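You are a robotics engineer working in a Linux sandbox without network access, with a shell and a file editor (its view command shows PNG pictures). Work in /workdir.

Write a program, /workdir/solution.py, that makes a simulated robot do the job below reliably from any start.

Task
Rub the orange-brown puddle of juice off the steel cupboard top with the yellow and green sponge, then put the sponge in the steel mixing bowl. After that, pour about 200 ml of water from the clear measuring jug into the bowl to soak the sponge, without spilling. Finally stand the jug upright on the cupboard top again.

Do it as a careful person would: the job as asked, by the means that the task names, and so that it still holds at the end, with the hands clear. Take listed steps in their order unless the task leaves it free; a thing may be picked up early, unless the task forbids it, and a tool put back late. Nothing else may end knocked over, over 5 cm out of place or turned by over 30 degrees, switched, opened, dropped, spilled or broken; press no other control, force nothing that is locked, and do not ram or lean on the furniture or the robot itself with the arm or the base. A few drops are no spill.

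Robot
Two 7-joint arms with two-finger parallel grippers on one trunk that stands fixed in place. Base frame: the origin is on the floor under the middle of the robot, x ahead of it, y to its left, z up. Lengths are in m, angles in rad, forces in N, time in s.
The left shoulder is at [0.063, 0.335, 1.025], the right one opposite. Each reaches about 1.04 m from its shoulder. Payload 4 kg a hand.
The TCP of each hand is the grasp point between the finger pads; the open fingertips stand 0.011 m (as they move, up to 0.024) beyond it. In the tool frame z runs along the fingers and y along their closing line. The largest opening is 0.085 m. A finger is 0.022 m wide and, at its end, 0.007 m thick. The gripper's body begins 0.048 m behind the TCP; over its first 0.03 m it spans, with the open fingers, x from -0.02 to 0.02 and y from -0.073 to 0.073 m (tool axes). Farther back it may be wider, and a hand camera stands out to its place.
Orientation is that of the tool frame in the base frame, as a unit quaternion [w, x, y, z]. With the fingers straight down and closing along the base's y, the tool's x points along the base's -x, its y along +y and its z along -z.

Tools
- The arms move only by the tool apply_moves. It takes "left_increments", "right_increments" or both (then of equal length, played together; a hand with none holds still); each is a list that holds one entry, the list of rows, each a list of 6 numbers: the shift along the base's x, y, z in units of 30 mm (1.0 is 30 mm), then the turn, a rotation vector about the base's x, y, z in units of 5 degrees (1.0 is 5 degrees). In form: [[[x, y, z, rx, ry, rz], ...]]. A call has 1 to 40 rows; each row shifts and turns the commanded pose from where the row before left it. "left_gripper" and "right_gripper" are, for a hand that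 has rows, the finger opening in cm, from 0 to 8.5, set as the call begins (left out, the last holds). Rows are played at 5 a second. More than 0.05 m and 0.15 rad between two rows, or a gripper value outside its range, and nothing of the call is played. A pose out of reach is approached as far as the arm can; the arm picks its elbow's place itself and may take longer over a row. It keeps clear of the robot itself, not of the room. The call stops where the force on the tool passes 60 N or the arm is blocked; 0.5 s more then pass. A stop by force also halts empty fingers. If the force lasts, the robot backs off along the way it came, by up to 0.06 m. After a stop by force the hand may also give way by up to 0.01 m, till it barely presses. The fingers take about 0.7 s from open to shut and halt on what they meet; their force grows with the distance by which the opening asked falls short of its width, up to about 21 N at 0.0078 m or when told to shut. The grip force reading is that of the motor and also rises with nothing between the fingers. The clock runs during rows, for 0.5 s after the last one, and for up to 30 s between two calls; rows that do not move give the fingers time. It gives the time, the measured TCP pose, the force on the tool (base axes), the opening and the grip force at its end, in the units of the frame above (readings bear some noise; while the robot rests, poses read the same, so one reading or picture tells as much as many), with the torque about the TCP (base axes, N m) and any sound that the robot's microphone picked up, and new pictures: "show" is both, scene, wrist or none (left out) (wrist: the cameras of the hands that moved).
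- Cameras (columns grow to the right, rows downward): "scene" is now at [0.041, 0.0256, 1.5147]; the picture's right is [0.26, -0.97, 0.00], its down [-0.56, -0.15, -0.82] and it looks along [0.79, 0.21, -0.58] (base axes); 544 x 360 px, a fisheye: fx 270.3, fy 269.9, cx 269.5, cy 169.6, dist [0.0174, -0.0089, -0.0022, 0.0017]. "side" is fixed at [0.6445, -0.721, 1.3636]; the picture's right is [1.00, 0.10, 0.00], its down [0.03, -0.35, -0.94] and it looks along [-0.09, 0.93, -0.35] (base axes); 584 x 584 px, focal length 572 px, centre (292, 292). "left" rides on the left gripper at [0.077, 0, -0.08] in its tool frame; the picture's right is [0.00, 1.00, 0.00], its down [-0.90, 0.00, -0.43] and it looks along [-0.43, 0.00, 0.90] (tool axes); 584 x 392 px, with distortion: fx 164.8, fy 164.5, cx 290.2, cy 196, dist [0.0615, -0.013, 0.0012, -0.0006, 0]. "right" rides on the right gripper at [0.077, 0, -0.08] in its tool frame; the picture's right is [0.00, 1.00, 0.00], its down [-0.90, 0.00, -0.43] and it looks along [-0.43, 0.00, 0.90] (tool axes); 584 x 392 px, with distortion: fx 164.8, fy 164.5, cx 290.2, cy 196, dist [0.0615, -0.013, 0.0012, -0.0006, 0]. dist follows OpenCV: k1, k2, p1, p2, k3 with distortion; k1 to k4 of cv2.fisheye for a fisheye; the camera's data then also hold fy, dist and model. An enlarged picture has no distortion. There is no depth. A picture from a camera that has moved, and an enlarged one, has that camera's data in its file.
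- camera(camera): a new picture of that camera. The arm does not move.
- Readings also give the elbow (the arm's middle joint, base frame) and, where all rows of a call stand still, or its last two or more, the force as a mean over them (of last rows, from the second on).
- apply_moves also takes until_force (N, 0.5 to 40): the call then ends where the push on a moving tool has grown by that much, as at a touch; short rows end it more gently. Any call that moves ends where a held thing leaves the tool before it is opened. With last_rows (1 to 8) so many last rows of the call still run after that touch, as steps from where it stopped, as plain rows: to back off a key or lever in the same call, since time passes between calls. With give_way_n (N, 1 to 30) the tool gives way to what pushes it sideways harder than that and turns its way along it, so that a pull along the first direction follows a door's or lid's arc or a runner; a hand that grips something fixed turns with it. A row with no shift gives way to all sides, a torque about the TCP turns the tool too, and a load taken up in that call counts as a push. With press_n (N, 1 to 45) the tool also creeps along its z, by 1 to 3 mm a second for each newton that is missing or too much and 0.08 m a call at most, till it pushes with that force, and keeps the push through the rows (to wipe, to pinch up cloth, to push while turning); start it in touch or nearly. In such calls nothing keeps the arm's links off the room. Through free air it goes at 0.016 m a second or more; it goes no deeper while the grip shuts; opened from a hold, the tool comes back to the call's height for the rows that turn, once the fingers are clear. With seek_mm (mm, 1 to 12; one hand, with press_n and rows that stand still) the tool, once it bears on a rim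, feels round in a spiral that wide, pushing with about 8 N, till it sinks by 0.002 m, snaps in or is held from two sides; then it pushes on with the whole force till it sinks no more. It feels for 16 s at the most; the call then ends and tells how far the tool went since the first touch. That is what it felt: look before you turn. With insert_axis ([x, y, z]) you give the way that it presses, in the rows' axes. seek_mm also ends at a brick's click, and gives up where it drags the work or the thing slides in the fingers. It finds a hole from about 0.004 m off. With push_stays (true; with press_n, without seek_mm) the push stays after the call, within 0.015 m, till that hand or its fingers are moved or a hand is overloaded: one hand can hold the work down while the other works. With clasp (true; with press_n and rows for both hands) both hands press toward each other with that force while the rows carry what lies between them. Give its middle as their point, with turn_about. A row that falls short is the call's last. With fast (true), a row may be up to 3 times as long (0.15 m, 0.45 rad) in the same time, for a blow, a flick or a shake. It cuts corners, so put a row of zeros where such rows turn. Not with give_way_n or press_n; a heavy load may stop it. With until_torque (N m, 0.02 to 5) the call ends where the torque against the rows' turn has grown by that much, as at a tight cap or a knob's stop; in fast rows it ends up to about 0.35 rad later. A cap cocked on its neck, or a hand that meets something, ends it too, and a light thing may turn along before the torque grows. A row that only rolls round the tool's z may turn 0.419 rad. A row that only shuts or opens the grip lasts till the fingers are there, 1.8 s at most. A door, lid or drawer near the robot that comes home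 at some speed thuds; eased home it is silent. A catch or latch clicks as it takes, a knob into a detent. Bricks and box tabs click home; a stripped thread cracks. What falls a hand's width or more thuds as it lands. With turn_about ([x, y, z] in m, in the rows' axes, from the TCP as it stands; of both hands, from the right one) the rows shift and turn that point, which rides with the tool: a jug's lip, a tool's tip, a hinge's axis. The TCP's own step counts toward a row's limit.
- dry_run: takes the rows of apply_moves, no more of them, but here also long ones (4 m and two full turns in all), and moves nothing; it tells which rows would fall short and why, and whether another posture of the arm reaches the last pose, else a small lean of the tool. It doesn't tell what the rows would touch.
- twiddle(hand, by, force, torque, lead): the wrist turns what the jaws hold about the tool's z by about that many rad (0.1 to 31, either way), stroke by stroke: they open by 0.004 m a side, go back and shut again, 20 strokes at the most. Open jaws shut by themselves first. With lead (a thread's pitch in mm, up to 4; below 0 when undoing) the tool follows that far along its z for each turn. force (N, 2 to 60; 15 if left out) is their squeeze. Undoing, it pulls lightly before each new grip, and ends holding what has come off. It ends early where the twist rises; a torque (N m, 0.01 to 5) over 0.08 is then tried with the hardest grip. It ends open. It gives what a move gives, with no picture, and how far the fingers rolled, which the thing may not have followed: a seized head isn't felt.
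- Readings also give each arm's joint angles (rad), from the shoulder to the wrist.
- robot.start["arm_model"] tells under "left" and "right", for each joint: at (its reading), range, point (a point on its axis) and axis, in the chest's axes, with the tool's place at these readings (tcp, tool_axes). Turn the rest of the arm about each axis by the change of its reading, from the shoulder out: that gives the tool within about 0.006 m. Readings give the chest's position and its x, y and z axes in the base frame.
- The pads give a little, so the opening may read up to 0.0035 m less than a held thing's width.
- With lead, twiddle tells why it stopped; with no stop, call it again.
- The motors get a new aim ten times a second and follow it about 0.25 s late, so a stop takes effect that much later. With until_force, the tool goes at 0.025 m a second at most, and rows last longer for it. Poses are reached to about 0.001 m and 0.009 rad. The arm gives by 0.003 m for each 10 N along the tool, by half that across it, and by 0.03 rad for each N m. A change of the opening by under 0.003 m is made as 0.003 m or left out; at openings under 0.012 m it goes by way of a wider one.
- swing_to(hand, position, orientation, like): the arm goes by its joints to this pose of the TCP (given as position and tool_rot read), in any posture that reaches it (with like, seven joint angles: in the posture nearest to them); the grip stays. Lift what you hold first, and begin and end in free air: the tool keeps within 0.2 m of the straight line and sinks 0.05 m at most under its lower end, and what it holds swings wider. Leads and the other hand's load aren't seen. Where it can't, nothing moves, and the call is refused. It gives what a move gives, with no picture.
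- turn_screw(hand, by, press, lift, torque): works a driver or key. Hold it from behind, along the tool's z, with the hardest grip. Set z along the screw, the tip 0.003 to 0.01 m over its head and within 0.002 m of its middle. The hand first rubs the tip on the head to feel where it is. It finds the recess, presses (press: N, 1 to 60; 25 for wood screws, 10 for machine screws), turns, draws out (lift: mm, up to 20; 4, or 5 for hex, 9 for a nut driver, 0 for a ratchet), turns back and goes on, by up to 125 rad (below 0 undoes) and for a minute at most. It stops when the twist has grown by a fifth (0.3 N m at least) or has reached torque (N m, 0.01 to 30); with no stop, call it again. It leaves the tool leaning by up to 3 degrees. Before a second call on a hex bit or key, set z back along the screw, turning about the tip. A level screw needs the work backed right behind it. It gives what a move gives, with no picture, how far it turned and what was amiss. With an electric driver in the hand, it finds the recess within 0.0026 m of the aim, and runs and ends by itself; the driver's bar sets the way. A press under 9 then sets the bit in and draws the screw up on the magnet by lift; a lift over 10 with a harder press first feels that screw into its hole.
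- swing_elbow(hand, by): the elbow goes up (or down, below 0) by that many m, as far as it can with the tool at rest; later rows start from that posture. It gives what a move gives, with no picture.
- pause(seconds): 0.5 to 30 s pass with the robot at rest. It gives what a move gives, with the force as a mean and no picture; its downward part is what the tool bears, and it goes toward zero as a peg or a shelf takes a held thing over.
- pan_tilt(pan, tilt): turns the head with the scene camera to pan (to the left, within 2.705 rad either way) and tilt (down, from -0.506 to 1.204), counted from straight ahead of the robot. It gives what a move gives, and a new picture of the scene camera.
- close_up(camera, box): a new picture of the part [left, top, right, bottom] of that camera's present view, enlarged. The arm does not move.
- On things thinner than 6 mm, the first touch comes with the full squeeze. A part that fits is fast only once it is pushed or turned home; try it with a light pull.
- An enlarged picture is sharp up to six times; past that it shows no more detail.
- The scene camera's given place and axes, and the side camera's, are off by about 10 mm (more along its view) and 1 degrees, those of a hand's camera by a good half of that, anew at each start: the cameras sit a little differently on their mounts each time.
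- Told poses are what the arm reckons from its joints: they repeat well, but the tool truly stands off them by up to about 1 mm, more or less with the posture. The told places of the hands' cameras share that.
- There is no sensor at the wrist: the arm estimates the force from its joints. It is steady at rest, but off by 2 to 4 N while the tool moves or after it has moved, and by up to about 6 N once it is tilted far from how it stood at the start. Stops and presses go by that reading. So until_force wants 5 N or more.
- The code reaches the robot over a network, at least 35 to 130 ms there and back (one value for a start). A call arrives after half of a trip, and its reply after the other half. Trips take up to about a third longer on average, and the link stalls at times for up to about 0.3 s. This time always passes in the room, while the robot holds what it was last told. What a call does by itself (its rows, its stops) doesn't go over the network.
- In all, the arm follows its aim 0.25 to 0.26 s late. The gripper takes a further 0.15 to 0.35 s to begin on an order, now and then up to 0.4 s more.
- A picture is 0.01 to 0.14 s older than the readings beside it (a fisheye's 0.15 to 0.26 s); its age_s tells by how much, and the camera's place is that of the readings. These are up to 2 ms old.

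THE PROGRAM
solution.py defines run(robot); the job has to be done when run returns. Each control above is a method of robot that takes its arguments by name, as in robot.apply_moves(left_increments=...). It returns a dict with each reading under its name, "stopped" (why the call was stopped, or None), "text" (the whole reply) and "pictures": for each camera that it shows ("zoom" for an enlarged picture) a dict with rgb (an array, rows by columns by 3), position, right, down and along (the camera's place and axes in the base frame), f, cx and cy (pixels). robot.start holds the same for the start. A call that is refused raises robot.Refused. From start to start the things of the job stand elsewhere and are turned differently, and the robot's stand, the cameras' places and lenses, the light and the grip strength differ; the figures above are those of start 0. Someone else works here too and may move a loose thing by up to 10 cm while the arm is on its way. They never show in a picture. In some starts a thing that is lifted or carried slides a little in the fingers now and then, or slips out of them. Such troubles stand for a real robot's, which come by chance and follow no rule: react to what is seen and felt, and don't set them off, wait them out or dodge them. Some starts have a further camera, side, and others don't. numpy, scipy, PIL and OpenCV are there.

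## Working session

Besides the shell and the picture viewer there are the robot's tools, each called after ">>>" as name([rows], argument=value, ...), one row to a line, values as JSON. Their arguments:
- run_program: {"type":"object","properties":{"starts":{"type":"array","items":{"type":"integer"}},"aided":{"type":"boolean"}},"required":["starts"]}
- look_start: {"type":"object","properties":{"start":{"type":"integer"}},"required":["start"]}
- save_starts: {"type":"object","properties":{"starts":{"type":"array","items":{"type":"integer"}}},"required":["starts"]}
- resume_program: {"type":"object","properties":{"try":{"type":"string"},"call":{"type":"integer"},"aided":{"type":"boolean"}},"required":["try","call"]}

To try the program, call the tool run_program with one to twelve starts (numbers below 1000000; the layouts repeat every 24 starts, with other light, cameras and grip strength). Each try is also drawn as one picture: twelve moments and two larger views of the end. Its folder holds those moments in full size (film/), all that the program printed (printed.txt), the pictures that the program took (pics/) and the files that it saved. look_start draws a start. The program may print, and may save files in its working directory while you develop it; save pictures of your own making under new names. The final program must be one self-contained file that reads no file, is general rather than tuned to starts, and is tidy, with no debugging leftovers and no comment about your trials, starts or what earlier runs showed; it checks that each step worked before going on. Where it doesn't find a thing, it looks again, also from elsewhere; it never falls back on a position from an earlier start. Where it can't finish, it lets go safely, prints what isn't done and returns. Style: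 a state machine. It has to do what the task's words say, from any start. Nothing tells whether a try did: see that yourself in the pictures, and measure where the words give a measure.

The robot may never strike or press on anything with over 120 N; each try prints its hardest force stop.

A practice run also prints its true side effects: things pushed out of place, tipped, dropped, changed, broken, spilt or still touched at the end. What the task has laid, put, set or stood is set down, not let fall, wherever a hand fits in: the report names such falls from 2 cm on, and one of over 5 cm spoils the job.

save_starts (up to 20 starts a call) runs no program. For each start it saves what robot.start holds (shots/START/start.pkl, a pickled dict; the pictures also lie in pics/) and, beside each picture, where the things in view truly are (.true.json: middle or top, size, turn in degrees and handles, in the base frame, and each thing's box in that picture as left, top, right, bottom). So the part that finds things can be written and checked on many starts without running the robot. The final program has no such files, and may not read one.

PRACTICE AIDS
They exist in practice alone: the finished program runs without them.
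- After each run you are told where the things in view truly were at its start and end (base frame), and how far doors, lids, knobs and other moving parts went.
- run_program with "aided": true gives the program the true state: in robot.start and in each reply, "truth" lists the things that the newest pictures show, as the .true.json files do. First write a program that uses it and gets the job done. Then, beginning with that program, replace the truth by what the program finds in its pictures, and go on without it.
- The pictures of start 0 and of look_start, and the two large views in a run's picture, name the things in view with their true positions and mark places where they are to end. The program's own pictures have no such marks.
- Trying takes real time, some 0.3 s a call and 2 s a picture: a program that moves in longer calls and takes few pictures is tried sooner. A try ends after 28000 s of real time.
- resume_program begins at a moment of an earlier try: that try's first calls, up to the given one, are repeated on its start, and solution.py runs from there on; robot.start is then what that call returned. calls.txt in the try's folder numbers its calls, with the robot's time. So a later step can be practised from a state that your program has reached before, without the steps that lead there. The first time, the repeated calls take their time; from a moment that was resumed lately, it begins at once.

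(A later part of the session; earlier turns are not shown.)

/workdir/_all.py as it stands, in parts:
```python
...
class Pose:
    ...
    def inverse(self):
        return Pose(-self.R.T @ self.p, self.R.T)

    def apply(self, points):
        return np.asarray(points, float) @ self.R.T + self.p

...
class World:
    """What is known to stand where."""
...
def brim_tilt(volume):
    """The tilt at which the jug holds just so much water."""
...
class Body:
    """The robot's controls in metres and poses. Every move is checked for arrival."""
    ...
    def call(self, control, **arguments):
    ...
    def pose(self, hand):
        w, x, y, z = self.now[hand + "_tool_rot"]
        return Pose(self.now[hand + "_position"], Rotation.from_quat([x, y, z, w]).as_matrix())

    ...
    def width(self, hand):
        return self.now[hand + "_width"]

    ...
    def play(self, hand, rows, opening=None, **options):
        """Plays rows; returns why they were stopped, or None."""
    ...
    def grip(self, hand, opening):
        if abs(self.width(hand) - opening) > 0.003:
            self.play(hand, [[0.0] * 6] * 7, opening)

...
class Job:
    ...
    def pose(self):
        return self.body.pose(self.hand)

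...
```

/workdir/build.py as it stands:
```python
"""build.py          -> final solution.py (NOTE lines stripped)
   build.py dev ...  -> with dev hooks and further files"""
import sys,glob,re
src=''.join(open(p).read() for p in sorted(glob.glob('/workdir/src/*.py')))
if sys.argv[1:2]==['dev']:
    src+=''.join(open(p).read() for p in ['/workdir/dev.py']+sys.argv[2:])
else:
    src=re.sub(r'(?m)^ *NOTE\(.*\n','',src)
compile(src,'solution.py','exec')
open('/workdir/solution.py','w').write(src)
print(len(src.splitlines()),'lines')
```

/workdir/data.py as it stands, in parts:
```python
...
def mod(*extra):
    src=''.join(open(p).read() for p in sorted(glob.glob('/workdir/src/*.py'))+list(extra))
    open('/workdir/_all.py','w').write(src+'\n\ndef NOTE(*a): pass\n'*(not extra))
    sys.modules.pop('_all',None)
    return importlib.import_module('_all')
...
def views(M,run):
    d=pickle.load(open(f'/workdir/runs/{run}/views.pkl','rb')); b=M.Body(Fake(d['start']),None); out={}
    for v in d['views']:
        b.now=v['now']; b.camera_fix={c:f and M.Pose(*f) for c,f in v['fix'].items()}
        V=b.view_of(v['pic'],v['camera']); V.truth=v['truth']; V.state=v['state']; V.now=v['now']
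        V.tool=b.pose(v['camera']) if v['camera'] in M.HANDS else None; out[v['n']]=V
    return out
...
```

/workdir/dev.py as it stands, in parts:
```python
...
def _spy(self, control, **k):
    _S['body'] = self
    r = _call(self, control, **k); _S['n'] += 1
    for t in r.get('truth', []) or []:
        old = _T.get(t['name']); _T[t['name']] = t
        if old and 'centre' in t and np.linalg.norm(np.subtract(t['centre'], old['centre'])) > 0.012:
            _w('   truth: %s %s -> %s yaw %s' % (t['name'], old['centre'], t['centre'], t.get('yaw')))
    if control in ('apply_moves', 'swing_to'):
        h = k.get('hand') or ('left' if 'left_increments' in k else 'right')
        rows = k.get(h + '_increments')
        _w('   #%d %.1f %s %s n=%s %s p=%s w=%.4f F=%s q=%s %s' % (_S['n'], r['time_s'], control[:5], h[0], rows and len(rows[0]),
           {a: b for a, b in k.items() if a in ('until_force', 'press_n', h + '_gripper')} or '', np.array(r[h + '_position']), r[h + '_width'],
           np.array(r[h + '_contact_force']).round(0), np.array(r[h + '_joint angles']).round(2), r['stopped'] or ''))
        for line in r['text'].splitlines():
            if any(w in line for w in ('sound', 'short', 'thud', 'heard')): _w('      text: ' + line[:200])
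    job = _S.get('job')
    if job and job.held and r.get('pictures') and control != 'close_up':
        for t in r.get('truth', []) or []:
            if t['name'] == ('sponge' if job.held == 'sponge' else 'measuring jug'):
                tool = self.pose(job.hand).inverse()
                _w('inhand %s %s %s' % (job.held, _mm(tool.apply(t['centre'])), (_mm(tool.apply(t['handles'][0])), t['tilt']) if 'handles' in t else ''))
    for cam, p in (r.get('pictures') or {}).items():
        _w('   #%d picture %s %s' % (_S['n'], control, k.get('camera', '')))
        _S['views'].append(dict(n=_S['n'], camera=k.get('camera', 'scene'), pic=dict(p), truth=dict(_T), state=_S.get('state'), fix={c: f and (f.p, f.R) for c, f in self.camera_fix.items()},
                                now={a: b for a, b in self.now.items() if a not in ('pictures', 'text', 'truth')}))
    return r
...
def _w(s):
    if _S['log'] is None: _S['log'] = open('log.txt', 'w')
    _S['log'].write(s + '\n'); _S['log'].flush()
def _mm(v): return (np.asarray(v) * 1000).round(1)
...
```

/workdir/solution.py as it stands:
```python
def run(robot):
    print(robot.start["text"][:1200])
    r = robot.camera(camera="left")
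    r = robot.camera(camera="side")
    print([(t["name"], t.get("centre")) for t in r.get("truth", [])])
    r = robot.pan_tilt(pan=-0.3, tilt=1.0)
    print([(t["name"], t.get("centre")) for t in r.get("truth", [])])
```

View /workdir/v/a.png

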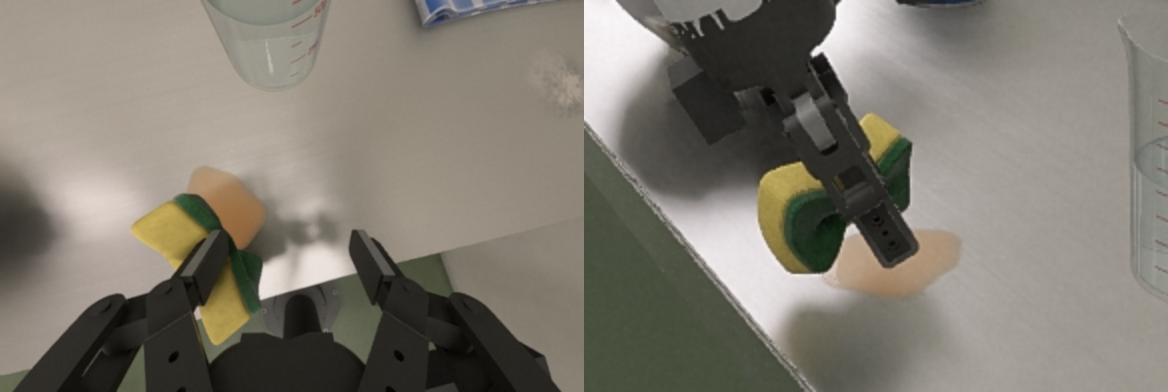

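```bash
cd /workdir && grep -h '^inhand sponge\|left_gripper.: 0.0\|right_gripper.: 0.0' runs/033_start900009/log.txt | cut -c1-140 | head; awk '/== wipe/{p=1} /== survey/{if(p)exit} p' runs/033_start900009/log.txt | cut -c1-150 | head -30; cat > exp/sq1.py <<'EOF'

def run(robot):
    b = Body(robot, World()); hand = 'left'
    def rep(tag):
        r = b.call('camera', camera='side'); t = [t for t in r['truth'] if t['name'] == 'sponge']
        print(tag, 'w %.1f F %.1f' % (b.width(hand) * 1000, b.now[hand + '_finger_force']), 'z %.4f' % b.pose(hand).p[2],
              t and _mm(b.pose(hand).inverse().apply(t[0]['centre'])), np.round(b.now[hand + '_contact_force'], 1))
    rep('open')
    for o in (0.055, 0.05, 0.045, 0.04, 0.035, 0.03, 0.025, 0.02, 0.015, 0.0):
        b.play(hand, [[0.0] * 6] * 5, o); rep('ask %.0f' % (o * 1000))
EOF
python build.py dev exp/sq1.py
```

```text
   #24 60.1 apply l n=7 {'left_gripper': 0.0} p=[0.823 0.357 0.932] w=0.0164 F=[-1. -3.  4.] q=[ 0.19  1.03  0.18  0.69  0.33  1.16 -1.3 ] 
   #55 146.6 apply l n=7 {'left_gripper': 0.0} p=[0.483 0.299 0.928] w=0.0171 F=[0. 0. 8.] q=[ 0.24  0.38  0.06  1.81  0.19  0.92 -1.49] 
   #84 204.3 apply l n=7 {'left_gripper': 0.0} p=[0.809 0.676 1.008] w=0.0101 F=[-3. -4. -1.] q=[-0.64  0.81 -0.12  1.29  1.75 -0.33 -1.51] 
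   #103 265.6 apply l n=7 {'left_gripper': 0.0} p=[0.817 0.673 1.008] w=0.0101 F=[-4. -3. -2.] q=[-0.63  0.83 -0.09  1.22  1.89 -0.42 -1.62]
== wipe  t=62 call=25
   #26 64.8 apply l n=11  p=[0.57  0.294 0.943] w=0.0066 F=[-1.  1. 10.] q=[ 0.54  0.6   0.27  1.53  0.43  1.1  -1.84] 
   #27 66.6 apply l n=6 {'press_n': 8.0} p=[0.569 0.295 0.944] w=0.0066 F=[-1.  0.  8.] q=[ 0.54  0.6   0.27  1.53  0.42  1.1  -1.84] 
   #28 75.2 apply l n=40 {'press_n': 8.0} p=[0.49  0.336 0.943] w=0.0066 F=[-8. -1. 12.] q=[ 0.58  0.43  0.32  1.83  0.47  0.97 -1.88] 
   #29 83.8 apply l n=40 {'press_n': 8.0} p=[0.508 0.38  0.941] w=0.0063 F=[ 4. -2.  8.] q=[ 0.5   0.43  0.37  1.85  0.48  0.88 -1.78] 
   #30 87.4 apply l n=15 {'press_n': 8.0} p=[0.585 0.361 0.945] w=0.0066 F=[-6.  1.  9.] q=[ 0.45  0.6   0.34  1.54  0.39  1.02 -1.68] 
   #31 88.4 apply l n=2  p=[0.588 0.36  0.966] w=0.0066 F=[-1. -1. -5.] q=[ 0.44  0.56  0.34  1.51  0.38  1.06 -1.65] 
== check_top  t=88 call=31
   #32 92.3 apply l n=12  p=[0.375 0.483 1.097] w=0.0066 F=[-0. -1. -3.] q=[ 0.41 -0.08  0.38  1.91  0.58  1.24 -1.5 ] 
   #33 picture pan_tilt 
   #34 picture close_up scene
left [] 1.0
== go_on  t=94 call=34
== lay_sponge  t=94 call=34
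   #35 98.7 apply l n=11  p=[0.488 0.299 0.972] w=0.0066 F=[-2. -1. -3.] q=[ 0.59  0.32  0.2   1.88  0.56  0.96 -1.78] 
   #36 99.5 apply l n=1  p=[0.489 0.298 0.957] w=0.0066 F=[-1. -1. -2.] q=[ 0.6   0.35  0.21  1.9   0.59  0.92 -1.82] 
   #37 101.5 apply l n=11 {'until_force': 6} p=[0.49  0.299 0.948] w=0.0066 F=[-1. -1.  1.] q=[ 0.6   0.36  0.21  1.92  0.59  0.9  -1.84] stopped in r
   #38 102.8 apply l n=8 {'until_force': 6} p=[0.489 0.299 0.948] w=0.0066 F=[-1. -1.  2.] q=[ 0.59  0.36  0.21  1.92  0.58  0.89 -1.82] stopped in ro
   #39 106.7 apply l n=7 {'left_gripper': 8.5} p=[0.489 0.3   0.949] w=0.0851 F=[-0. -2. -3.] q=[ 0.59  0.36  0.21  1.91  0.58  0.9  -1.81] 
   #40 108.4 apply l n=5  p=[0.459 0.299 1.096] w=0.0851 F=[-2. -1. -3.] q=[ 0.62  0.14  0.18  1.68  0.52  1.32 -1.62] 
== go_on  t=108 call=40
1945 lines
```

>>> resume_program(try="044_start974314", call=27, aided=true)

```text
start 974314: the program ran to its end; ended at 91 s after 21 calls; force stops 0; side effects: sponge is still touched; picture: runs/047_start974314/film.png
truly, at the start (base frame, m): sponge middle [0.547, -0.25, 0.916]; measuring jug middle [0.719, -0.135, 0.972], turned -62.0 degrees; steel mixing bowl middle [0.619, 0.409, 0.962], turned 98.0 degrees; steel cupboard top top [0.742, 0.0, 0.9], turned -90.0 degrees
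truly, at the end (base frame, m): sponge middle [0.551, -0.25, 0.917]; measuring jug middle [0.719, -0.135, 0.972], turned -62.0 degrees; steel mixing bowl middle [0.619, 0.409, 0.962], turned 98.0 degrees; steel cupboard top top [0.742, 0.0, 0.9], turned -90.0 degrees; tea towel middle [0.798, -0.45, 0.903], its own corners [[0.684, -0.617, 0.901], [0.689, -0.615, 0.903], [0.688, -0.608, 0.904], [0.688, -0.604, 0.906]], 27% lying open; right steel cupboard sliding door middle [0.514, -0.366, 0.528], slid to 0.0 (shut 0.0, open 0.64)
truly, parts that move: right steel cupboard sliding door slides from 0 (shut) to 640 (open) mm: 0 at the start, 0 to 0 on the way, 0 at the end
open w 85.3 F 0.0 z 0.9236 [-3.6  0.2  6.7] [ 0.4 -2.   1.7]
ask 55 w 56.2 F 4.8 z 0.9250 [-1.5  0.8  9.6] [ 1.4 -1.4  3.1]
ask 50 w 48.2 F 7.0 z 0.9258 [-2.1  0.9 10.1] [ 1.8 -0.7  3.8]
ask 45 w 46.8 F 6.5 z 0.9258 [-1.9  0.8 10.2] [ 2.3 -0.7  4.1]
ask 40 w 41.8 F 8.6 z 0.9263 [-1.4  0.9 11.1] [ 1.5 -1.   3.9]
ask 35 w 37.1 F 10.0 z 0.9271 [-1.9  1.  11.8] [ 1.1 -0.8  4.4]
ask 30 w 32.8 F 11.8 z 0.9276 [-2.   0.8 12.3] [ 1.3 -0.7  4.5]
ask 25 w 28.4 F 15.2 z 0.9281 [-1.3  0.  13.2] [ 2.2 -0.8  5.2]
ask 20 w 24.5 F 20.0 z 0.9286 [-1.7  0.6 13.6] [2.2 0.  5.4]
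ask 15 w 20.5 F 27.5 z 0.9295 [-1.6 -0.2 13.6] [2.  0.7 6.8]
ask 0 w 20.5 F 27.4 z 0.9296 [-1.5 -0.2 13.7] [2.1 0.8 6.8]
```

```bash
cd /workdir && cat > exp/late2.py <<'EOF'
import sys,glob,re,numpy as np
src=''.join(open(p).read() for p in sorted(glob.glob('/workdir/src/*.py')))
NOTE=lambda *a:None
exec(src)
for run in sys.argv[1:]:
    for d in sorted(glob.glob(f'/workdir/runs/{run}_start*')):
        L=open(d+'/log.txt').read().splitlines()
        peak=None;slide=False;ih=None;err=None
        for l in L:
            if l.startswith('CHAOS slide'): slide=True
            m=re.match(r'\s+#\d+ \S+ apply (\w) .* w=(\S+)',l)
            if m: hand,ww=m.group(1),float(m.group(2))
            if l.startswith('inhand jug'): ih=[float(x) for x in re.findall(r'-?\d+\.?\d*',l)]
            if l.startswith('peak told'): peak=float(l.split()[2]); w=ww
            if l.startswith('gauge'):
                v=float(l.split()[1])
                if peak is not None and not slide:
                    c,h=np.array(ih[:3]),np.array(ih[3:6]); dd=c-h; s=np.sign(dd[1])
                    print('%-12s %s %+.2f w%.1f handle [%5.1f %4.1f %5.1f] c-h [%5.1f %5.1f %5.1f] tilt %s'%(d.split('start')[-1],hand,peak-brim_tilt(v)/DEG,w*1000,h[0],h[1]*s,h[2],*dd,ih[6]))
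                if peak is not None: peak=None; slide=False
EOF
python exp/late2.py 042 044
```

```text
49           l +0.76 w9.9 handle [-21.4 -0.8  16.4] c-h [-10.0 -80.3   2.4] tilt 23.0
49           l +0.41 w10.8 handle [-23.0 -1.0  15.6] c-h [ -7.5 -80.1   5.5] tilt 22.0
58           l +0.76 w10.2 handle [-26.1 -0.9  12.5] c-h [-11.4 -80.4   2.4] tilt 23.0
58           l +1.03 w10.2 handle [-24.9 -0.1  12.7] c-h [-11.0 -79.3   1.2] tilt 22.0
60           r -0.55 w10.0 handle [-24.5  0.5  20.1] c-h [ -9.9 -79.9   3.9] tilt 23.0
60           r +0.10 w10.4 handle [-26.0 -0.2  15.3] c-h [-10.8 -79.9   0.4] tilt 22.0
60           r +0.44 w10.9 handle [-30.0 -0.5  15.3] c-h [-10.5 -80.4  -1.6] tilt 22.0
60           r -0.23 w9.5 handle [-23.4  0.6  16.4] c-h [-11.2 -79.7   2.1] tilt 23.0
61           r +1.74 w10.5 handle [-26.1 -0.3  12.5] c-h [-10.0 -79.6   1.2] tilt 22.0
61           r +1.67 w10.5 handle [-25.5 -1.2  13.0] c-h [-10.1 -80.4   1.5] tilt 22.0
62           r +1.00 w10.5 handle [-23.8 -1.0  18.4] c-h [-10.5 -80.1   1.3] tilt 22.0
63           r +1.09 w9.9 handle [-21.4  0.1  17.7] c-h [ -8.5  79.6   4.4] tilt 21.0
63           r +0.68 w9.9 handle [-21.6 -0.4  16.7] c-h [ -7.7  80.2   5.2] tilt 21.0
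64           r -0.29 w9.6 handle [-23.2 -0.6  10.5] c-h [ -9.4  79.8   4.6] tilt 23.0
64           r +1.19 w10.4 handle [-26.4 -1.2  13.1] c-h [ -8.7  80.8   2.0] tilt 21.0
64           r -0.14 w9.6 handle [-23.4 -0.7  10.3] c-h [ -9.7  80.5   4.2] tilt 23.0
66           r +0.54 w9.9 handle [-24.7 -1.0  16.5] c-h [-10.3  80.1   1.4] tilt 22.0
66           r +0.90 w10.4 handle [-24.8 -1.1  16.6] c-h [-10.9  80.0   1.2] tilt 22.0
67           l +0.03 w10.1 handle [-24.0 -0.9  15.2] c-h [-10.7  80.6   0.6] tilt 22.0
67           l +0.11 w10.1 handle [-23.4 -0.1  22.4] c-h [-10.5  79.9  -0.4] tilt 22.0
68           r +1.64 w10.4 handle [-24.2 -0.5  15.2] c-h [ -9.8  79.9   3.4] tilt 22.0
68           r +1.70 w10.4 handle [-25.5 -0.4  14.7] c-h [ -9.4  79.7   3.7] tilt 22.0
68           r +2.32 w10.4 handle [-25.8 -0.2  14.5] c-h [ -8.9  79.5   2.8] tilt 22.0
68           r +1.97 w10.4 handle [-26.1 -0.2  13.2] c-h [ -8.4  80.5   3.2] tilt 22.0
69           r -0.14 w10.0 handle [-21.3 -0.1  24.9] c-h [-10.5 -80.3   2.3] tilt 23.0
69           r -0.24 w9.6 handle [-19.2 -0.4  19.7] c-h [ -9.7 -80.3   2.6] tilt 22.0
70           l +0.45 w10.1 handle [-21.1 -0.2  17.9] c-h [-10.0  80.7   2.8] tilt 22.0
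70           l +0.51 w10.1 handle [-20.5  0.1  18.7] c-h [ -8.8  80.0   3.2] tilt 22.0
614941       r +2.21 w10.4 handle [-26.4  0.6  10.5] c-h [ -9.3 -79.8   2.1] tilt 22.0
614941       r +1.62 w10.4 handle [-25.6  0.7  11.1] c-h [ -8.6 -80.7   2.1] tilt 22.0
614941       r +2.43 w10.4 handle [-25.6  0.7  11.1] c-h [ -9.0 -79.8   1.8] tilt 22.0
614941       r +1.80 w10.4 handle [-25.5  1.1  12.5] c-h [ -9.1 -79.8   2.0] tilt 21.0
974314       l +0.39 w10.1 handle [-22.6 -2.7  17.3] c-h [-11.1 -80.3  -0.2] tilt 22.0
974314       l +1.96 w10.4 handle [-27.3 -2.4  13.2] c-h [ -9.4 -79.8   1.3] tilt 22.0
974314       l +2.36 w10.8 handle [-27.4 -2.3  12.8] c-h [ -8.8 -79.8   1.1] tilt 22.0
974314       l +0.30 w10.1 handle [-24.1 -2.6  13.1] c-h [-10.3 -80.4   3.0] tilt 23.0
```

```bash
cd /workdir && cat > /tmp/v.py <<'EOF'
import sys; sys.path.insert(0,'/workdir')
import data,cv2,numpy as np
M=data.mod()
V=data.views(M,'044_start974314')
ks=[k for k,v in V.items() if v.state=='carry_jug' and v.camera=='left']
print(ks)
ims=[V[k].rgb for k in ks[:4]]
cv2.imwrite('/workdir/v/a.png',np.vstack([np.hstack(ims[:2]),np.hstack(ims[2:])])[...,::-1])
EOF
python /tmp/v.py
```

```text
[93, 117, 138, 159]
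```

View /workdir/v/a.png

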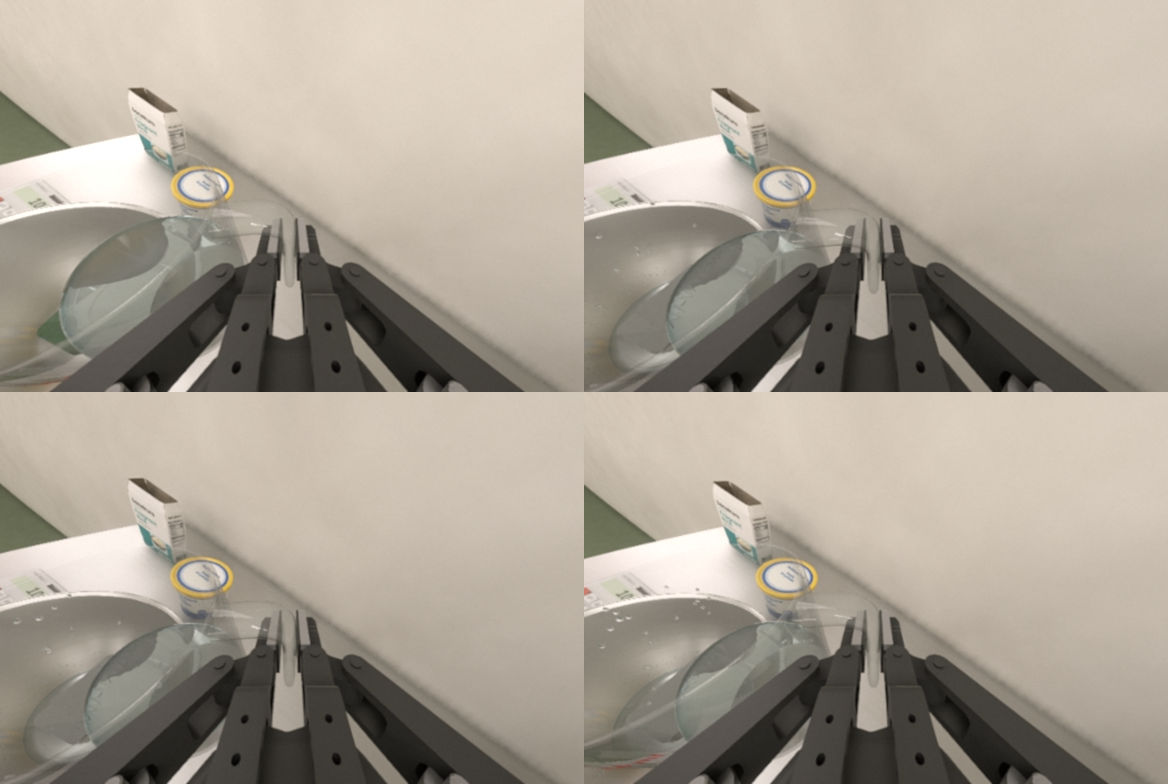

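```bash
cd /workdir && sed -i "s|_w('   #%d %.1f %s %s n=%s %s p=%s w=%.4f F=%s q=%s %s'|_w('   #%d %.1f %s %s n=%s %s p=%s w=%.4f g=%.1f F=%s q=%s %s'|; s|r\[h + '_width'\],\$|r[h + '_width'], r[h + '_finger_force'],|" dev.py && grep -n "g=%" -A2 dev.py | cut -c1-220; cat exp/lifts.py | head -20 | cut -c1-200; cat > exp/sq2.py <<'EOF'

SQ = 0.028
_close = Job.close_on
def _close2(self, thing):
    self.taken_at, self.snags = self.pose(), 0
    self.body.grip(self.hand, SQ)
Job.close_on = _close2
FIRM_WIDTH['sponge'] = (0.014, 0.05)
_enter = Job.enter
def _enter2(self, state):
    if state.__name__ == 'look_around':
        for h in HANDS:
            for o in (SQ, 0.0, OPEN):
                self.body.grip(h, o); _w('EMPTY %s %.1f g %.1f' % (h, self.body.width(h) * 1000, self.body.now[h + '_finger_force']))
    if STOWED in self.done: return None
    return _enter(self, state)
Job.enter = _enter2
EOF
python build.py dev exp/sq2.py
```

```text
18:        _w('   #%d %.1f %s %s n=%s %s p=%s w=%.4f g=%.1f F=%s q=%s %s' % (_S['n'], r['time_s'], control[:5], h[0], rows and len(rows[0]),
19-           {a: b for a, b in k.items() if a in ('until_force', 'press_n', h + '_gripper')} or '', np.array(r[h + '_position']), r[h + '_width'], r[h + '_finger_force'],
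20-           np.array(r[h + '_contact_force']).round(0), np.array(r[h + '_joint angles']).round(2), r['stopped'] or ''))
import sys,glob,re,pickle,numpy as np
for pat in sys.argv[1:]:
  for d in sorted(glob.glob(f'/workdir/runs/{pat}_start*')):
    L=open(d+'/log.txt').read().splitlines(); out=[]; st=None; vol=None; closed=None
    V=pickle.load(open(d+'/views.pkl','rb'))['views']
    ff={}
    for v in V:
        if v['state']=='carry_jug':
            for h in('left','right'):
                if v['now'][h+'_width']<0.02: ff[h]=v['now'][h+'_finger_force']
    cur=None
    for l in L:
        if l.startswith('=='): st=l.split()[1]
        if l.startswith('gauge'): vol=l.split()[1]
        m=re.search(r'apply (\w) .* w=([\d.]+) ',l)
        if m and st=='grip_jug' and "gripper': 0.0" in l: cur=[f'{vol}ml {m[1]}',]; out.append(cur)
        if m and cur is not None and st in('grip_jug','carry_jug','pour','stand_jug'):
            w='%.1f'%(float(m[2])*1000)
            if float(m[2])>0.02: cur=None
            elif w!=cur[-1]: cur.append(w)
1952 lines
```

>>> run_program(starts=[974314,900009,58,69,63,60], aided=true)

```text
start 974314: the program ran to its end; ended at 143 s after 57 calls; force stops 0; side effects: none; picture: runs/048_start974314/film.png
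truly, at the start (base frame, m): sponge middle [0.547, -0.25, 0.916]; measuring jug middle [0.719, -0.135, 0.972], turned -62.0 degrees; steel mixing bowl middle [0.619, 0.409, 0.962], turned 98.0 degrees; steel cupboard top top [0.742, 0.0, 0.9], turned -90.0 degrees
truly, at the end (base frame, m): sponge middle [0.633, 0.411, 0.924]; bowl top [0.619, 0.409, 0.904], turned 98.0 degrees; measuring jug middle [0.719, -0.135, 0.972], turned -62.0 degrees; steel mixing bowl middle [0.619, 0.409, 0.962], turned 98.0 degrees; steel cupboard top top [0.742, 0.0, 0.9], turned -90.0 degrees; lid middle [0.847, 0.45, 1.006], turned -90.0 degrees; soda crystals tub middle [0.847, 0.45, 0.954], turned -90.0 degrees; calculator middle [0.628, 0.66, 0.91], turned -90.0 degrees; fragrant rice box middle [0.908, 0.66, 0.985], turned -90.0 degrees
truly, parts that move: right steel cupboard sliding door slides from 0 (shut) to 640 (open) mm: 0 at the start, 0 to 0 on the way, 0 at the end; left steel cupboard sliding door slides from 0 (shut) to 640 (open) mm: 0 at the start, 0 to 0 on the way, 0 at the end
Not done: pour the water
Not done: stand the jug on the top

start 900009: the program ran to its end; ended at 129 s after 52 calls; force stops 0; side effects: none; picture: runs/048_start900009/film.png
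truly, at the start (base frame, m): sponge middle [0.823, 0.358, 0.916]; bowl top [0.243, 0.677, 0.904], turned 30.0 degrees; measuring jug middle [0.829, 0.598, 0.972], turned 99.0 degrees; steel mixing bowl middle [0.243, 0.677, 0.962], turned 30.0 degrees; steel cupboard top top [0.631, 0.489, 0.9], turned -45.0 degrees
truly, at the end (base frame, m): sponge middle [0.247, 0.691, 0.925]; bowl top [0.243, 0.677, 0.904], turned 30.0 degrees; measuring jug middle [0.829, 0.598, 0.972], turned 99.0 degrees; steel mixing bowl middle [0.243, 0.677, 0.962], turned 30.0 degrees; steel cupboard top top [0.631, 0.489, 0.9], turned -45.0 degrees; lid middle [0.411, 0.906, 1.006], turned -45.0 degrees; calculator middle [0.083, 0.875, 0.91], turned -45.0 degrees; soda crystals tub middle [0.411, 0.906, 0.954], turned -45.0 degrees; fragrant rice box middle [0.281, 1.073, 0.985], turned -45.0 degrees
truly, parts that move: left steel cupboard sliding door slides from 0 (shut) to 640 (open) mm: 0 at the start, 0 to 0 on the way, 0 at the end
Not done: pour the water
Not done: stand the jug on the top

start 58: the program ran to its end; ended at 141 s after 56 calls; force stops 0; side effects: none; picture: runs/048_start58/film.png
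truly, at the start (base frame, m): sponge middle [0.547, -0.25, 0.916]; measuring jug middle [0.719, -0.135, 0.972], turned -62.0 degrees; steel mixing bowl middle [0.619, 0.409, 0.962], turned 98.0 degrees; steel cupboard top top [0.742, 0.0, 0.9], turned -90.0 degrees
truly, at the end (base frame, m): sponge middle [0.632, 0.41, 0.924]; bowl top [0.619, 0.409, 0.904], turned 98.0 degrees; measuring jug middle [0.719, -0.135, 0.972], turned -62.0 degrees; steel mixing bowl middle [0.619, 0.409, 0.962], turned 98.0 degrees; steel cupboard top top [0.742, 0.0, 0.9], turned -90.0 degrees; lid middle [0.847, 0.45, 1.006], turned -90.0 degrees; soda crystals tub middle [0.847, 0.45, 0.954], turned -90.0 degrees; calculator middle [0.628, 0.66, 0.91], turned -90.0 degrees; fragrant rice box middle [0.908, 0.66, 0.985], turned -90.0 degrees
truly, parts that move: right steel cupboard sliding door slides from 0 (shut) to 640 (open) mm: 0 at the start, 0 to 0 on the way, 0 at the end; left steel cupboard sliding door slides from 0 (shut) to 640 (open) mm: 0 at the start, 0 to 0 on the way, 0 at the end
Not done: pour the water
Not done: stand the jug on the top

start 69: the program ran to its end; ended at 128 s after 54 calls; force stops 0; side effects: none; picture: runs/048_start69/film.png
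truly, at the start (base frame, m): sponge middle [0.745, -0.241, 0.916]; bowl top [0.576, 0.202, 0.904], turned -122.0 degrees; measuring jug middle [0.93, -0.078, 0.972], turned -44.0 degrees; steel mixing bowl middle [0.576, 0.202, 0.962], turned -122.0 degrees; steel cupboard top top [0.742, -0.05, 0.9], turned -90.0 degrees
truly, at the end (base frame, m): sponge middle [0.585, 0.212, 0.924]; bowl top [0.576, 0.202, 0.904], turned -122.0 degrees; measuring jug middle [0.93, -0.078, 0.972], turned -44.0 degrees; steel mixing bowl middle [0.576, 0.202, 0.962], turned -122.0 degrees; steel cupboard top top [0.742, -0.05, 0.9], turned -90.0 degrees; lid middle [0.878, 0.4, 1.006], turned -90.0 degrees; soda crystals tub middle [0.878, 0.4, 0.954], turned -90.0 degrees
truly, parts that move: left steel cupboard sliding door slides from 0 (shut) to 640 (open) mm: 0 at the start, 0 to 0 on the way, 0 at the end
Not done: pour the water
Not done: stand the jug on the top

start 63: the program ran to its end; ended at 128 s after 55 calls; force stops 0; side effects: none; picture: runs/048_start63/film.png
truly, at the start (base frame, m): sponge middle [0.528, -0.303, 0.916]; bowl top [0.591, 0.274, 0.904], turned 170.0 degrees; measuring jug middle [0.898, -0.091, 0.972], turned 121.0 degrees; steel mixing bowl middle [0.591, 0.274, 0.962], turned 170.0 degrees; steel cupboard top top [0.742, -0.05, 0.9], turned -90.0 degrees
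truly, at the end (base frame, m): sponge middle [0.601, 0.287, 0.925]; bowl top [0.591, 0.274, 0.904], turned 170.0 degrees; measuring jug middle [0.898, -0.091, 0.972], turned 121.0 degrees; steel mixing bowl middle [0.591, 0.274, 0.962], turned 170.0 degrees; steel cupboard top top [0.742, -0.05, 0.9], turned -90.0 degrees; lid middle [0.918, 0.354, 1.006], turned -90.0 degrees; soda crystals tub middle [0.918, 0.354, 0.954], turned -90.0 degrees; calculator middle [0.628, 0.61, 0.91], turned -90.0 degrees
truly, parts that move: right steel cupboard sliding door slides from 0 (shut) to 640 (open) mm: 0 at the start, 0 to 0 on the way, 0 at the end; left steel cupboard sliding door slides from 0 (shut) to 640 (open) mm: 0 at the start, 0 to 0 on the way, 0 at the end
Not done: pour the water
Not done: stand the jug on the top

start 60: the program ran to its end; ended at 129 s after 54 calls; force stops 0; side effects: none; picture: runs/048_start60/film.png
truly, at the start (base frame, m): sponge middle [0.56, -0.3, 0.916]; measuring jug middle [0.941, -0.079, 0.972], turned -50.0 degrees; steel mixing bowl middle [0.705, 0.345, 0.962], turned -178.0 degrees; steel cupboard top top [0.792, 0.0, 0.9], turned -90.0 degrees
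truly, at the end (base frame, m): sponge middle [0.718, 0.346, 0.924]; bowl top [0.705, 0.345, 0.904], turned -178.0 degrees; measuring jug middle [0.941, -0.079, 0.972], turned -50.0 degrees; steel mixing bowl middle [0.705, 0.345, 0.962], turned -178.0 degrees; steel cupboard top top [0.792, 0.0, 0.9], turned -90.0 degrees; lid middle [0.915, 0.45, 1.006], turned -90.0 degrees; soda crystals tub middle [0.915, 0.45, 0.954], turned -90.0 degrees; calculator middle [0.678, 0.66, 0.91], turned -90.0 degrees; fragrant rice box middle [0.958, 0.66, 0.985], turned -90.0 degrees
truly, parts that move: right steel cupboard sliding door slides from 0 (shut) to 640 (open) mm: 0 at the start, 0 to 0 on the way, 0 at the end; left steel cupboard sliding door slides from 0 (shut) to 640 (open) mm: 0 at the start, 0 to 0 on the way, 0 at the end
Not done: pour the water
Not done: stand the jug on the top
```

```bash
cd /workdir && python brief.py 048 | grep -v 'Not done'; for d in runs/048_*; do echo $d; grep EMPTY $d/log.txt | tr '\n' ';' | sed 's/EMPTY//g'; echo; awk '/== grip_sponge/{p=1} p' $d/log.txt | grep -o 'w=0.0[23][0-9]* g=[0-9.]*' | sed 's/w=0.0//; s/ g=/:/' | tr '\n' ' '; echo; grep press_n $d/log.txt | grep -o 'p=\[[^]]*\]\|F=\[[^]]*\]' | tr '\n' ' '; echo; done
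```

```text
048_start58 S fs g g W c st
     gauge | tilt | left [] 1.0
     sponge in hand [-2 -1 18]
048_start60 S fs g g W c st
     gauge | tilt | left [] 1.0
     sponge in hand [-4 -1 15]
048_start63 S fs g g W c st
     gauge | tilt | left [] 1.0
     sponge in hand [-3  0 18]
048_start69 S fs g g W c st
     gauge | tilt | left [] 1.0
     sponge in hand [-5  0 17]
048_start900009 S fs g g W c st
     gauge | tilt | left [] 1.0
     sponge in hand [-3  0 17]
048_start974314 S fs g g W c st
     gauge | tilt | left [] 1.0
     sponge in hand [-4  1 17]
runs/048_start58
 left 27.5 g 0.1; left 0.0 g 17.3; left 85.1 g 0.0; right 28.2 g 0.1; right 0.0 g 17.4; right 84.8 g 0.1;
336:12.2 326:10.5 326:10.7 326:10.7 333:11.0 336:12.1 333:11.6 336:11.5 326:10.8 326:11.0 326:11.2 326:10.7 326:10.5 333:11.5 
p=[ 0.508 -0.09   0.93 ] F=[2. 0. 6.] p=[0.562 0.035 0.927] F=[3. 2. 8.] p=[ 0.568 -0.097  0.927] F=[-0. -3.  6.] p=[ 0.568 -0.104  0.927] F=[1. 3. 8.] 
runs/048_start60
 left 28.4 g 0.1; left 0.0 g 17.0; left 85.2 g 0.0; right 28.4 g 0.1; right 0.0 g 18.8; right 85.2 g 0.1;
328:11.7 325:10.5 325:10.9 325:10.8 328:11.9 328:12.4 328:11.3 328:12.0 325:10.6 325:10.9 325:10.8 325:11.5 325:10.9 328:11.0 
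p=[ 0.527 -0.039  0.929] F=[-0. -0.  6.] p=[0.653 0.009 0.926] F=[-5.  0.  9.] p=[ 0.583 -0.055  0.926] F=[3. 2. 8.] p=[ 0.551 -0.074  0.925] F=[4. 4. 9.] 
runs/048_start63
 left 27.9 g 0.1; left 0.0 g 32.7; left 85.3 g 0.0; right 27.5 g 0.0; right 0.0 g 32.9; right 85.3 g 0.0;
316:13.2 313:12.2 309:11.8 309:12.0 313:12.2 313:12.6 313:12.6 313:12.8 313:11.9 313:11.8 313:11.7 313:11.8 313:11.6 313:12.5 
p=[ 0.582 -0.141  0.93 ] F=[ 2. -2.  5.] p=[ 0.534 -0.062  0.926] F=[-2.  2. 10.] p=[ 0.569 -0.036  0.926] F=[ 4. -6.  6.] p=[ 0.627 -0.093  0.926] F=[-1.  0. 10.] 
runs/048_start69
 left 28.5 g 0.0; left 0.0 g 35.0; left 85.1 g 0.1; right 28.5 g 0.1; right 0.0 g 32.0; right 85.1 g 0.1;
307:13.8 303:12.4 303:12.2 303:12.3 307:13.0 307:13.9 307:14.3 303:12.5 303:12.4 303:12.4 303:11.9 303:12.3 303:12.4 
p=[ 0.62  -0.122  0.93 ] F=[0. 1. 6.] p=[ 0.487 -0.058  0.926] F=[ 4. -1.  9.] p=[ 0.632 -0.066  0.926] F=[-4.  1.  9.] 
runs/048_start900009
 left 28.3 g 0.0; left 0.0 g 35.2; left 85.1 g 0.1; right 28.0 g 0.1; right 0.0 g 34.9; right 84.7 g 0.1;
301:13.6 301:12.0 301:11.6 301:12.0 297:13.8 297:14.2 301:15.8 297:13.3 290:12.5 290:12.5 290:11.9 290:12.7 290:11.9 297:13.2 
p=[0.568 0.295 0.928] F=[ 0. -2.  5.] p=[0.489 0.339 0.925] F=[-6.  0.  6.] p=[0.506 0.382 0.925] F=[ 5. -2.  8.] p=[0.583 0.363 0.925] F=[-7.  0.  7.] 
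runs/048_start974314
 left 28.1 g 0.1; left 0.0 g 24.0; left 85.0 g 0.2; right 28.4 g 0.0; right 0.0 g 20.9; right 85.0 g 0.1;
310:12.9 302:11.2 302:11.4 302:11.9 310:12.4 310:13.3 313:14.1 310:13.5 302:11.8 302:11.4 302:11.6 302:10.8 302:11.9 310:12.2 
p=[ 0.508 -0.085  0.931] F=[ 3. -0.  5.] p=[0.552 0.001 0.926] F=[4. 4. 8.] p=[ 0.59  -0.017  0.926] F=[ 0. -5.  8.] p=[ 0.569 -0.098  0.925] F=[2. 3. 9.] 
```

```bash
cd /workdir && python - <<'EOF'
import glob,re,numpy as np
good={};bad={}
for d in glob.glob('runs/03[4]_*/log.txt')+glob.glob('runs/04[24]_*/log.txt')+glob.glob('runs/02[456]_*/log.txt'):
    for l in open(d):
        m=re.match(r'jug (\w+) .* fit ([\d.]+) level.*?(moved)?[^|]*\| err handle \[(.*?)\]',l)
        if not m: continue
        e=np.linalg.norm(np.array(m[4].split(),float)); k=('scene' if m[1]=='scene' else 'hand','guess' if 'moved' in l else 'any')
        (good if e<15 else bad).setdefault(k,[]).append((float(m[2]),round(e),d.split('/')[1]))
for k in good: print('good',k,len(good[k]),sorted(good[k])[:7])
for k in bad: print('bad',k,len(bad[k]),sorted(bad[k])[-7:])
EOF
```

```text
good ('scene', 'any') 285 [(0.27, 8, '026_start24'), (0.28, 5, '026_start24'), (0.36, 6, '034_start55'), (0.42, 5, '042_start60'), (0.44, 3, '042_start60'), (0.46, 5, '042_start69'), (0.47, 3, '042_start60')]
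good ('scene', 'guess') 31 [(0.0, 6, '042_start63'), (0.02, 11, '042_start68'), (0.15, 8, '042_start62'), (0.24, 7, '034_start54'), (0.34, 6, '034_start55'), (0.41, 6, '042_start58'), (0.43, 3, '042_start60')]
good ('hand', 'guess') 321 [(0.17, 2, '042_start68'), (0.37, 3, '034_start57'), (0.38, 1, '034_start57'), (0.38, 2, '044_start614941'), (0.38, 4, '044_start614941'), (0.38, 4, '044_start614941'), (0.39, 3, '034_start57')]
good ('hand', 'any') 17 [(0.34, 8, '042_start67'), (0.39, 3, '034_start57'), (0.4, 2, '034_start57'), (0.4, 2, '034_start57'), (0.4, 2, '034_start57'), (0.4, 3, '044_start614941'), (0.42, 3, '044_start614941')]
bad ('scene', 'any') 55 [(0.26, 712, '042_start60'), (0.27, 33, '034_start48'), (0.27, 457, '034_start48'), (0.27, 776, '034_start54'), (0.27, 856, '034_start54'), (0.29, 435, '026_start24'), (0.31, 20, '026_start24')]
bad ('hand', 'guess') 16 [(0.25, 54, '042_start67'), (0.4, 26, '034_start49'), (0.41, 144, '042_start64'), (0.42, 146, '042_start64'), (0.45, 27, '042_start49'), (0.5, 97, '042_start64'), (0.53, 47, '042_start64')]
bad ('scene', 'guess') 16 [(0.15, 101, '042_start62'), (0.16, 46, '034_start53'), (0.17, 98, '042_start58'), (0.2, 31, '042_start64'), (0.21, 100, '034_start52'), (0.36, 19, '042_start49'), (0.44, 34, '042_start70')]
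bad ('hand', 'any') 21 [(0.18, 95, '034_start49'), (0.19, 668, '034_start56'), (0.28, 52, '042_start66'), (0.3, 104, '042_start66'), (0.33, 189, '044_start614941'), (0.35, 191, '044_start614941'), (0.54, 600, '042_start67')]
```

```bash
cd /workdir && for r in 042_start64 042_start67; do echo $r; grep '^==\|^jug\|^CHAOS' runs/$r/log.txt | grep -v go_on | awk '/== stow_sponge/{p=1} p' | sed 's/level [0-9.]* //; s/centre \[[^]]*\]//' | cut -c1-170 | head -27; done
```

```text
042_start64
== stow_sponge  t=179 call=70
== survey  t=197 call=79
jug scene [ 0.638 -0.813  0.905] yaw -40.3 tilt 0.8 fit 0.56 (575 ml) wfit 0.74 | err handle [-0.3 -4.5  3.3]  yaw 0.7 truetilt 0
CHAOS ('jug', True) [-62.6  60.    0. ] 18
CHAOS ('bowl', True) [-36.7 -81.2   0. ] 10
== fetch_jug  t=208 call=84
== grip_jug  t=233 call=91
jug right [ 0.582 -0.733  0.901] yaw -18.7 tilt 0.0 fit 0.13 (527 ml) wfit 0.13 | moved [ 7.3 20.1  0.5] [-0. -0.  4.] | err handle [-72.2  44.1   0.5]  yaw 22.3 truetilt
jug right [ 0.639 -0.81   0.9  ] yaw -40.4 tilt 0.3 fit 0.57 (580 ml) wfit 0.77 | err handle [ 1.4 -1.3 -0.5]  yaw 0.6 truetilt 0
== recover  t=233 call=94
== survey  t=233 call=94
jug scene [ 0.637 -0.812  0.905] yaw -41.1 tilt 0.4 fit 0.54 (573 ml) wfit 0.73 | err handle [ 0.9 -3.6  5.6]  yaw -0.1 truetilt 0
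== fetch_jug  t=255 call=102
== fetch_rim  t=255 call=102
== turn_jug  t=271 call=106
jug right [ 0.638 -0.812  0.9  ] yaw -69.8 tilt 0.4 fit 0.53 (10 ml) wfit 0.77 | moved [ 1.   0.8 -0. ] [ -0.1  -0.4 -28.7] | err handle [39.9 24.6 -0.6]  yaw -28.8 truet
== turn_jug  t=273 call=109
jug right [ 0.637 -0.811  0.899] yaw -102.8 tilt 1.0 fit 0.50 (520 ml) wfit 0.69 | moved [-1.   0.2 -0.6] [ -0.1  -1.  -33. ] | err handle [92.8 29.2 -2.2]  yaw -61.8 tru
== turn_jug  t=275 call=112
jug right [ 0.637 -0.811  0.9  ] yaw -139.2 tilt 0.5 fit 0.41 (507 ml) wfit 0.72 | moved [0.1 0.1 0.1] [  0.2  -0.4 -36.4] | err handle [143.5  -1.8  -0.5]  yaw -98.2 tru
== turn_jug  t=278 call=115
jug right [ 0.638 -0.811  0.899] yaw -141.3 tilt 0.5 fit 0.42 (522 ml) wfit 0.74 | moved [ 0.9  0.2 -1.2] [ 0.5  0.1 -2.1] | err handle [145.9  -4.5  -1. ]  yaw -100.3 tr
== survey  t=299 call=123
jug scene [ 0.56  -0.729  0.904] yaw -66.5 tilt 0.7 fit 0.63 (573 ml) wfit 0.70 | err handle [ 0.6 -3.4  3.3]  yaw -0.5 truetilt 0
== fetch_jug  t=310 call=128
== grip_jug  t=326 call=132
jug right [ 0.557 -0.723  0.897] yaw -66.4 tilt 0.3 fit 0.61 (580 ml) wfit 0.69 | moved [-2.6  5.4 -2.7] [-0.3  0.2  0.1] | err handle [-1.1  1.2 -2.5]  yaw -0.4 truetilt
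042_start67
== stow_sponge  t=167 call=66
== lay_sponge  t=167 call=66
== survey  t=182 call=71
jug scene [ 0.76  -0.041  0.9  ] yaw 170.8 tilt 0.2 fit 0.56 (512 ml) wfit 0.76 | err handle [ 4.1 -3.4  0.4]  yaw -0.2 truetilt 0
== fetch_sponge  t=195 call=77
== grip_sponge  t=212 call=80
== grip_sponge  t=215 call=82
== stow_sponge  t=226 call=87
== survey  t=242 call=96
jug scene [ 0.759 -0.041  0.901] yaw 170.9 tilt 0.2 fit 0.57 (513 ml) wfit 0.77 | err handle [ 3.1 -3.1  1.3]  yaw -0.1 truetilt 0
CHAOS ('jug', True) [-18.2 -53.7   0. ] 14
CHAOS ('bowl', True) [49.  67.1  0. ] -6
== fetch_jug  t=253 call=101
== fetch_rim  t=253 call=101
== turn_jug  t=276 call=105
jug right [ 0.761 -0.039  0.899] yaw -155.1 tilt 1.7 fit 0.25 (8 ml) wfit 0.85 | moved [19.8 55.8 -0.5] [-0.7 -1.5 20.3] | err handle [-0.4 53.5 -2.8]  yaw 33.9 truetilt 
jug right [ 0.76  -0.039  0.899] yaw 169.8 tilt 1.9 fit 0.34 (22 ml) wfit 0.91 | err handle [ 6.6 -1.8 -4.1]  yaw -1.2 truetilt 0
jug right [ 0.905 -0.744  0.9  ] yaw -94.9 tilt 0.1 fit 0.54 (105 ml) wfit 0.53 | err handle [  64.3 -596.7    0.3]  yaw 94.1 truetilt 0
== recover  t=276 call=109
== survey  t=276 call=109
jug scene [ 0.759 -0.041  0.901] yaw 170.9 tilt 0.2 fit 0.57 (514 ml) wfit 0.77 | err handle [ 3.4 -3.3  1.1]  yaw -0.1 truetilt 0
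== fetch_jug  t=292 call=115
== fetch_rim  t=292 call=115
== turn_jug  t=316 call=119
jug right [ 0.755 -0.039  0.9  ] yaw 171.8 tilt 0.4 fit 0.49 (519 ml) wfit 0.73 | moved [-4.1  1.7  0.2] [ 0.3 -0.3  0.9] | err handle [ 0.2  0.5 -0.2]  yaw 0.8 truetilt 
== survey  t=336 call=127
jug scene [ 0.694 -0.048  0.904] yaw -164.1 tilt 0.6 fit 0.64 (504 ml) wfit 0.78 | err handle [ 0.2 -3.1  4.7]  yaw -0.1 truetilt 0
```

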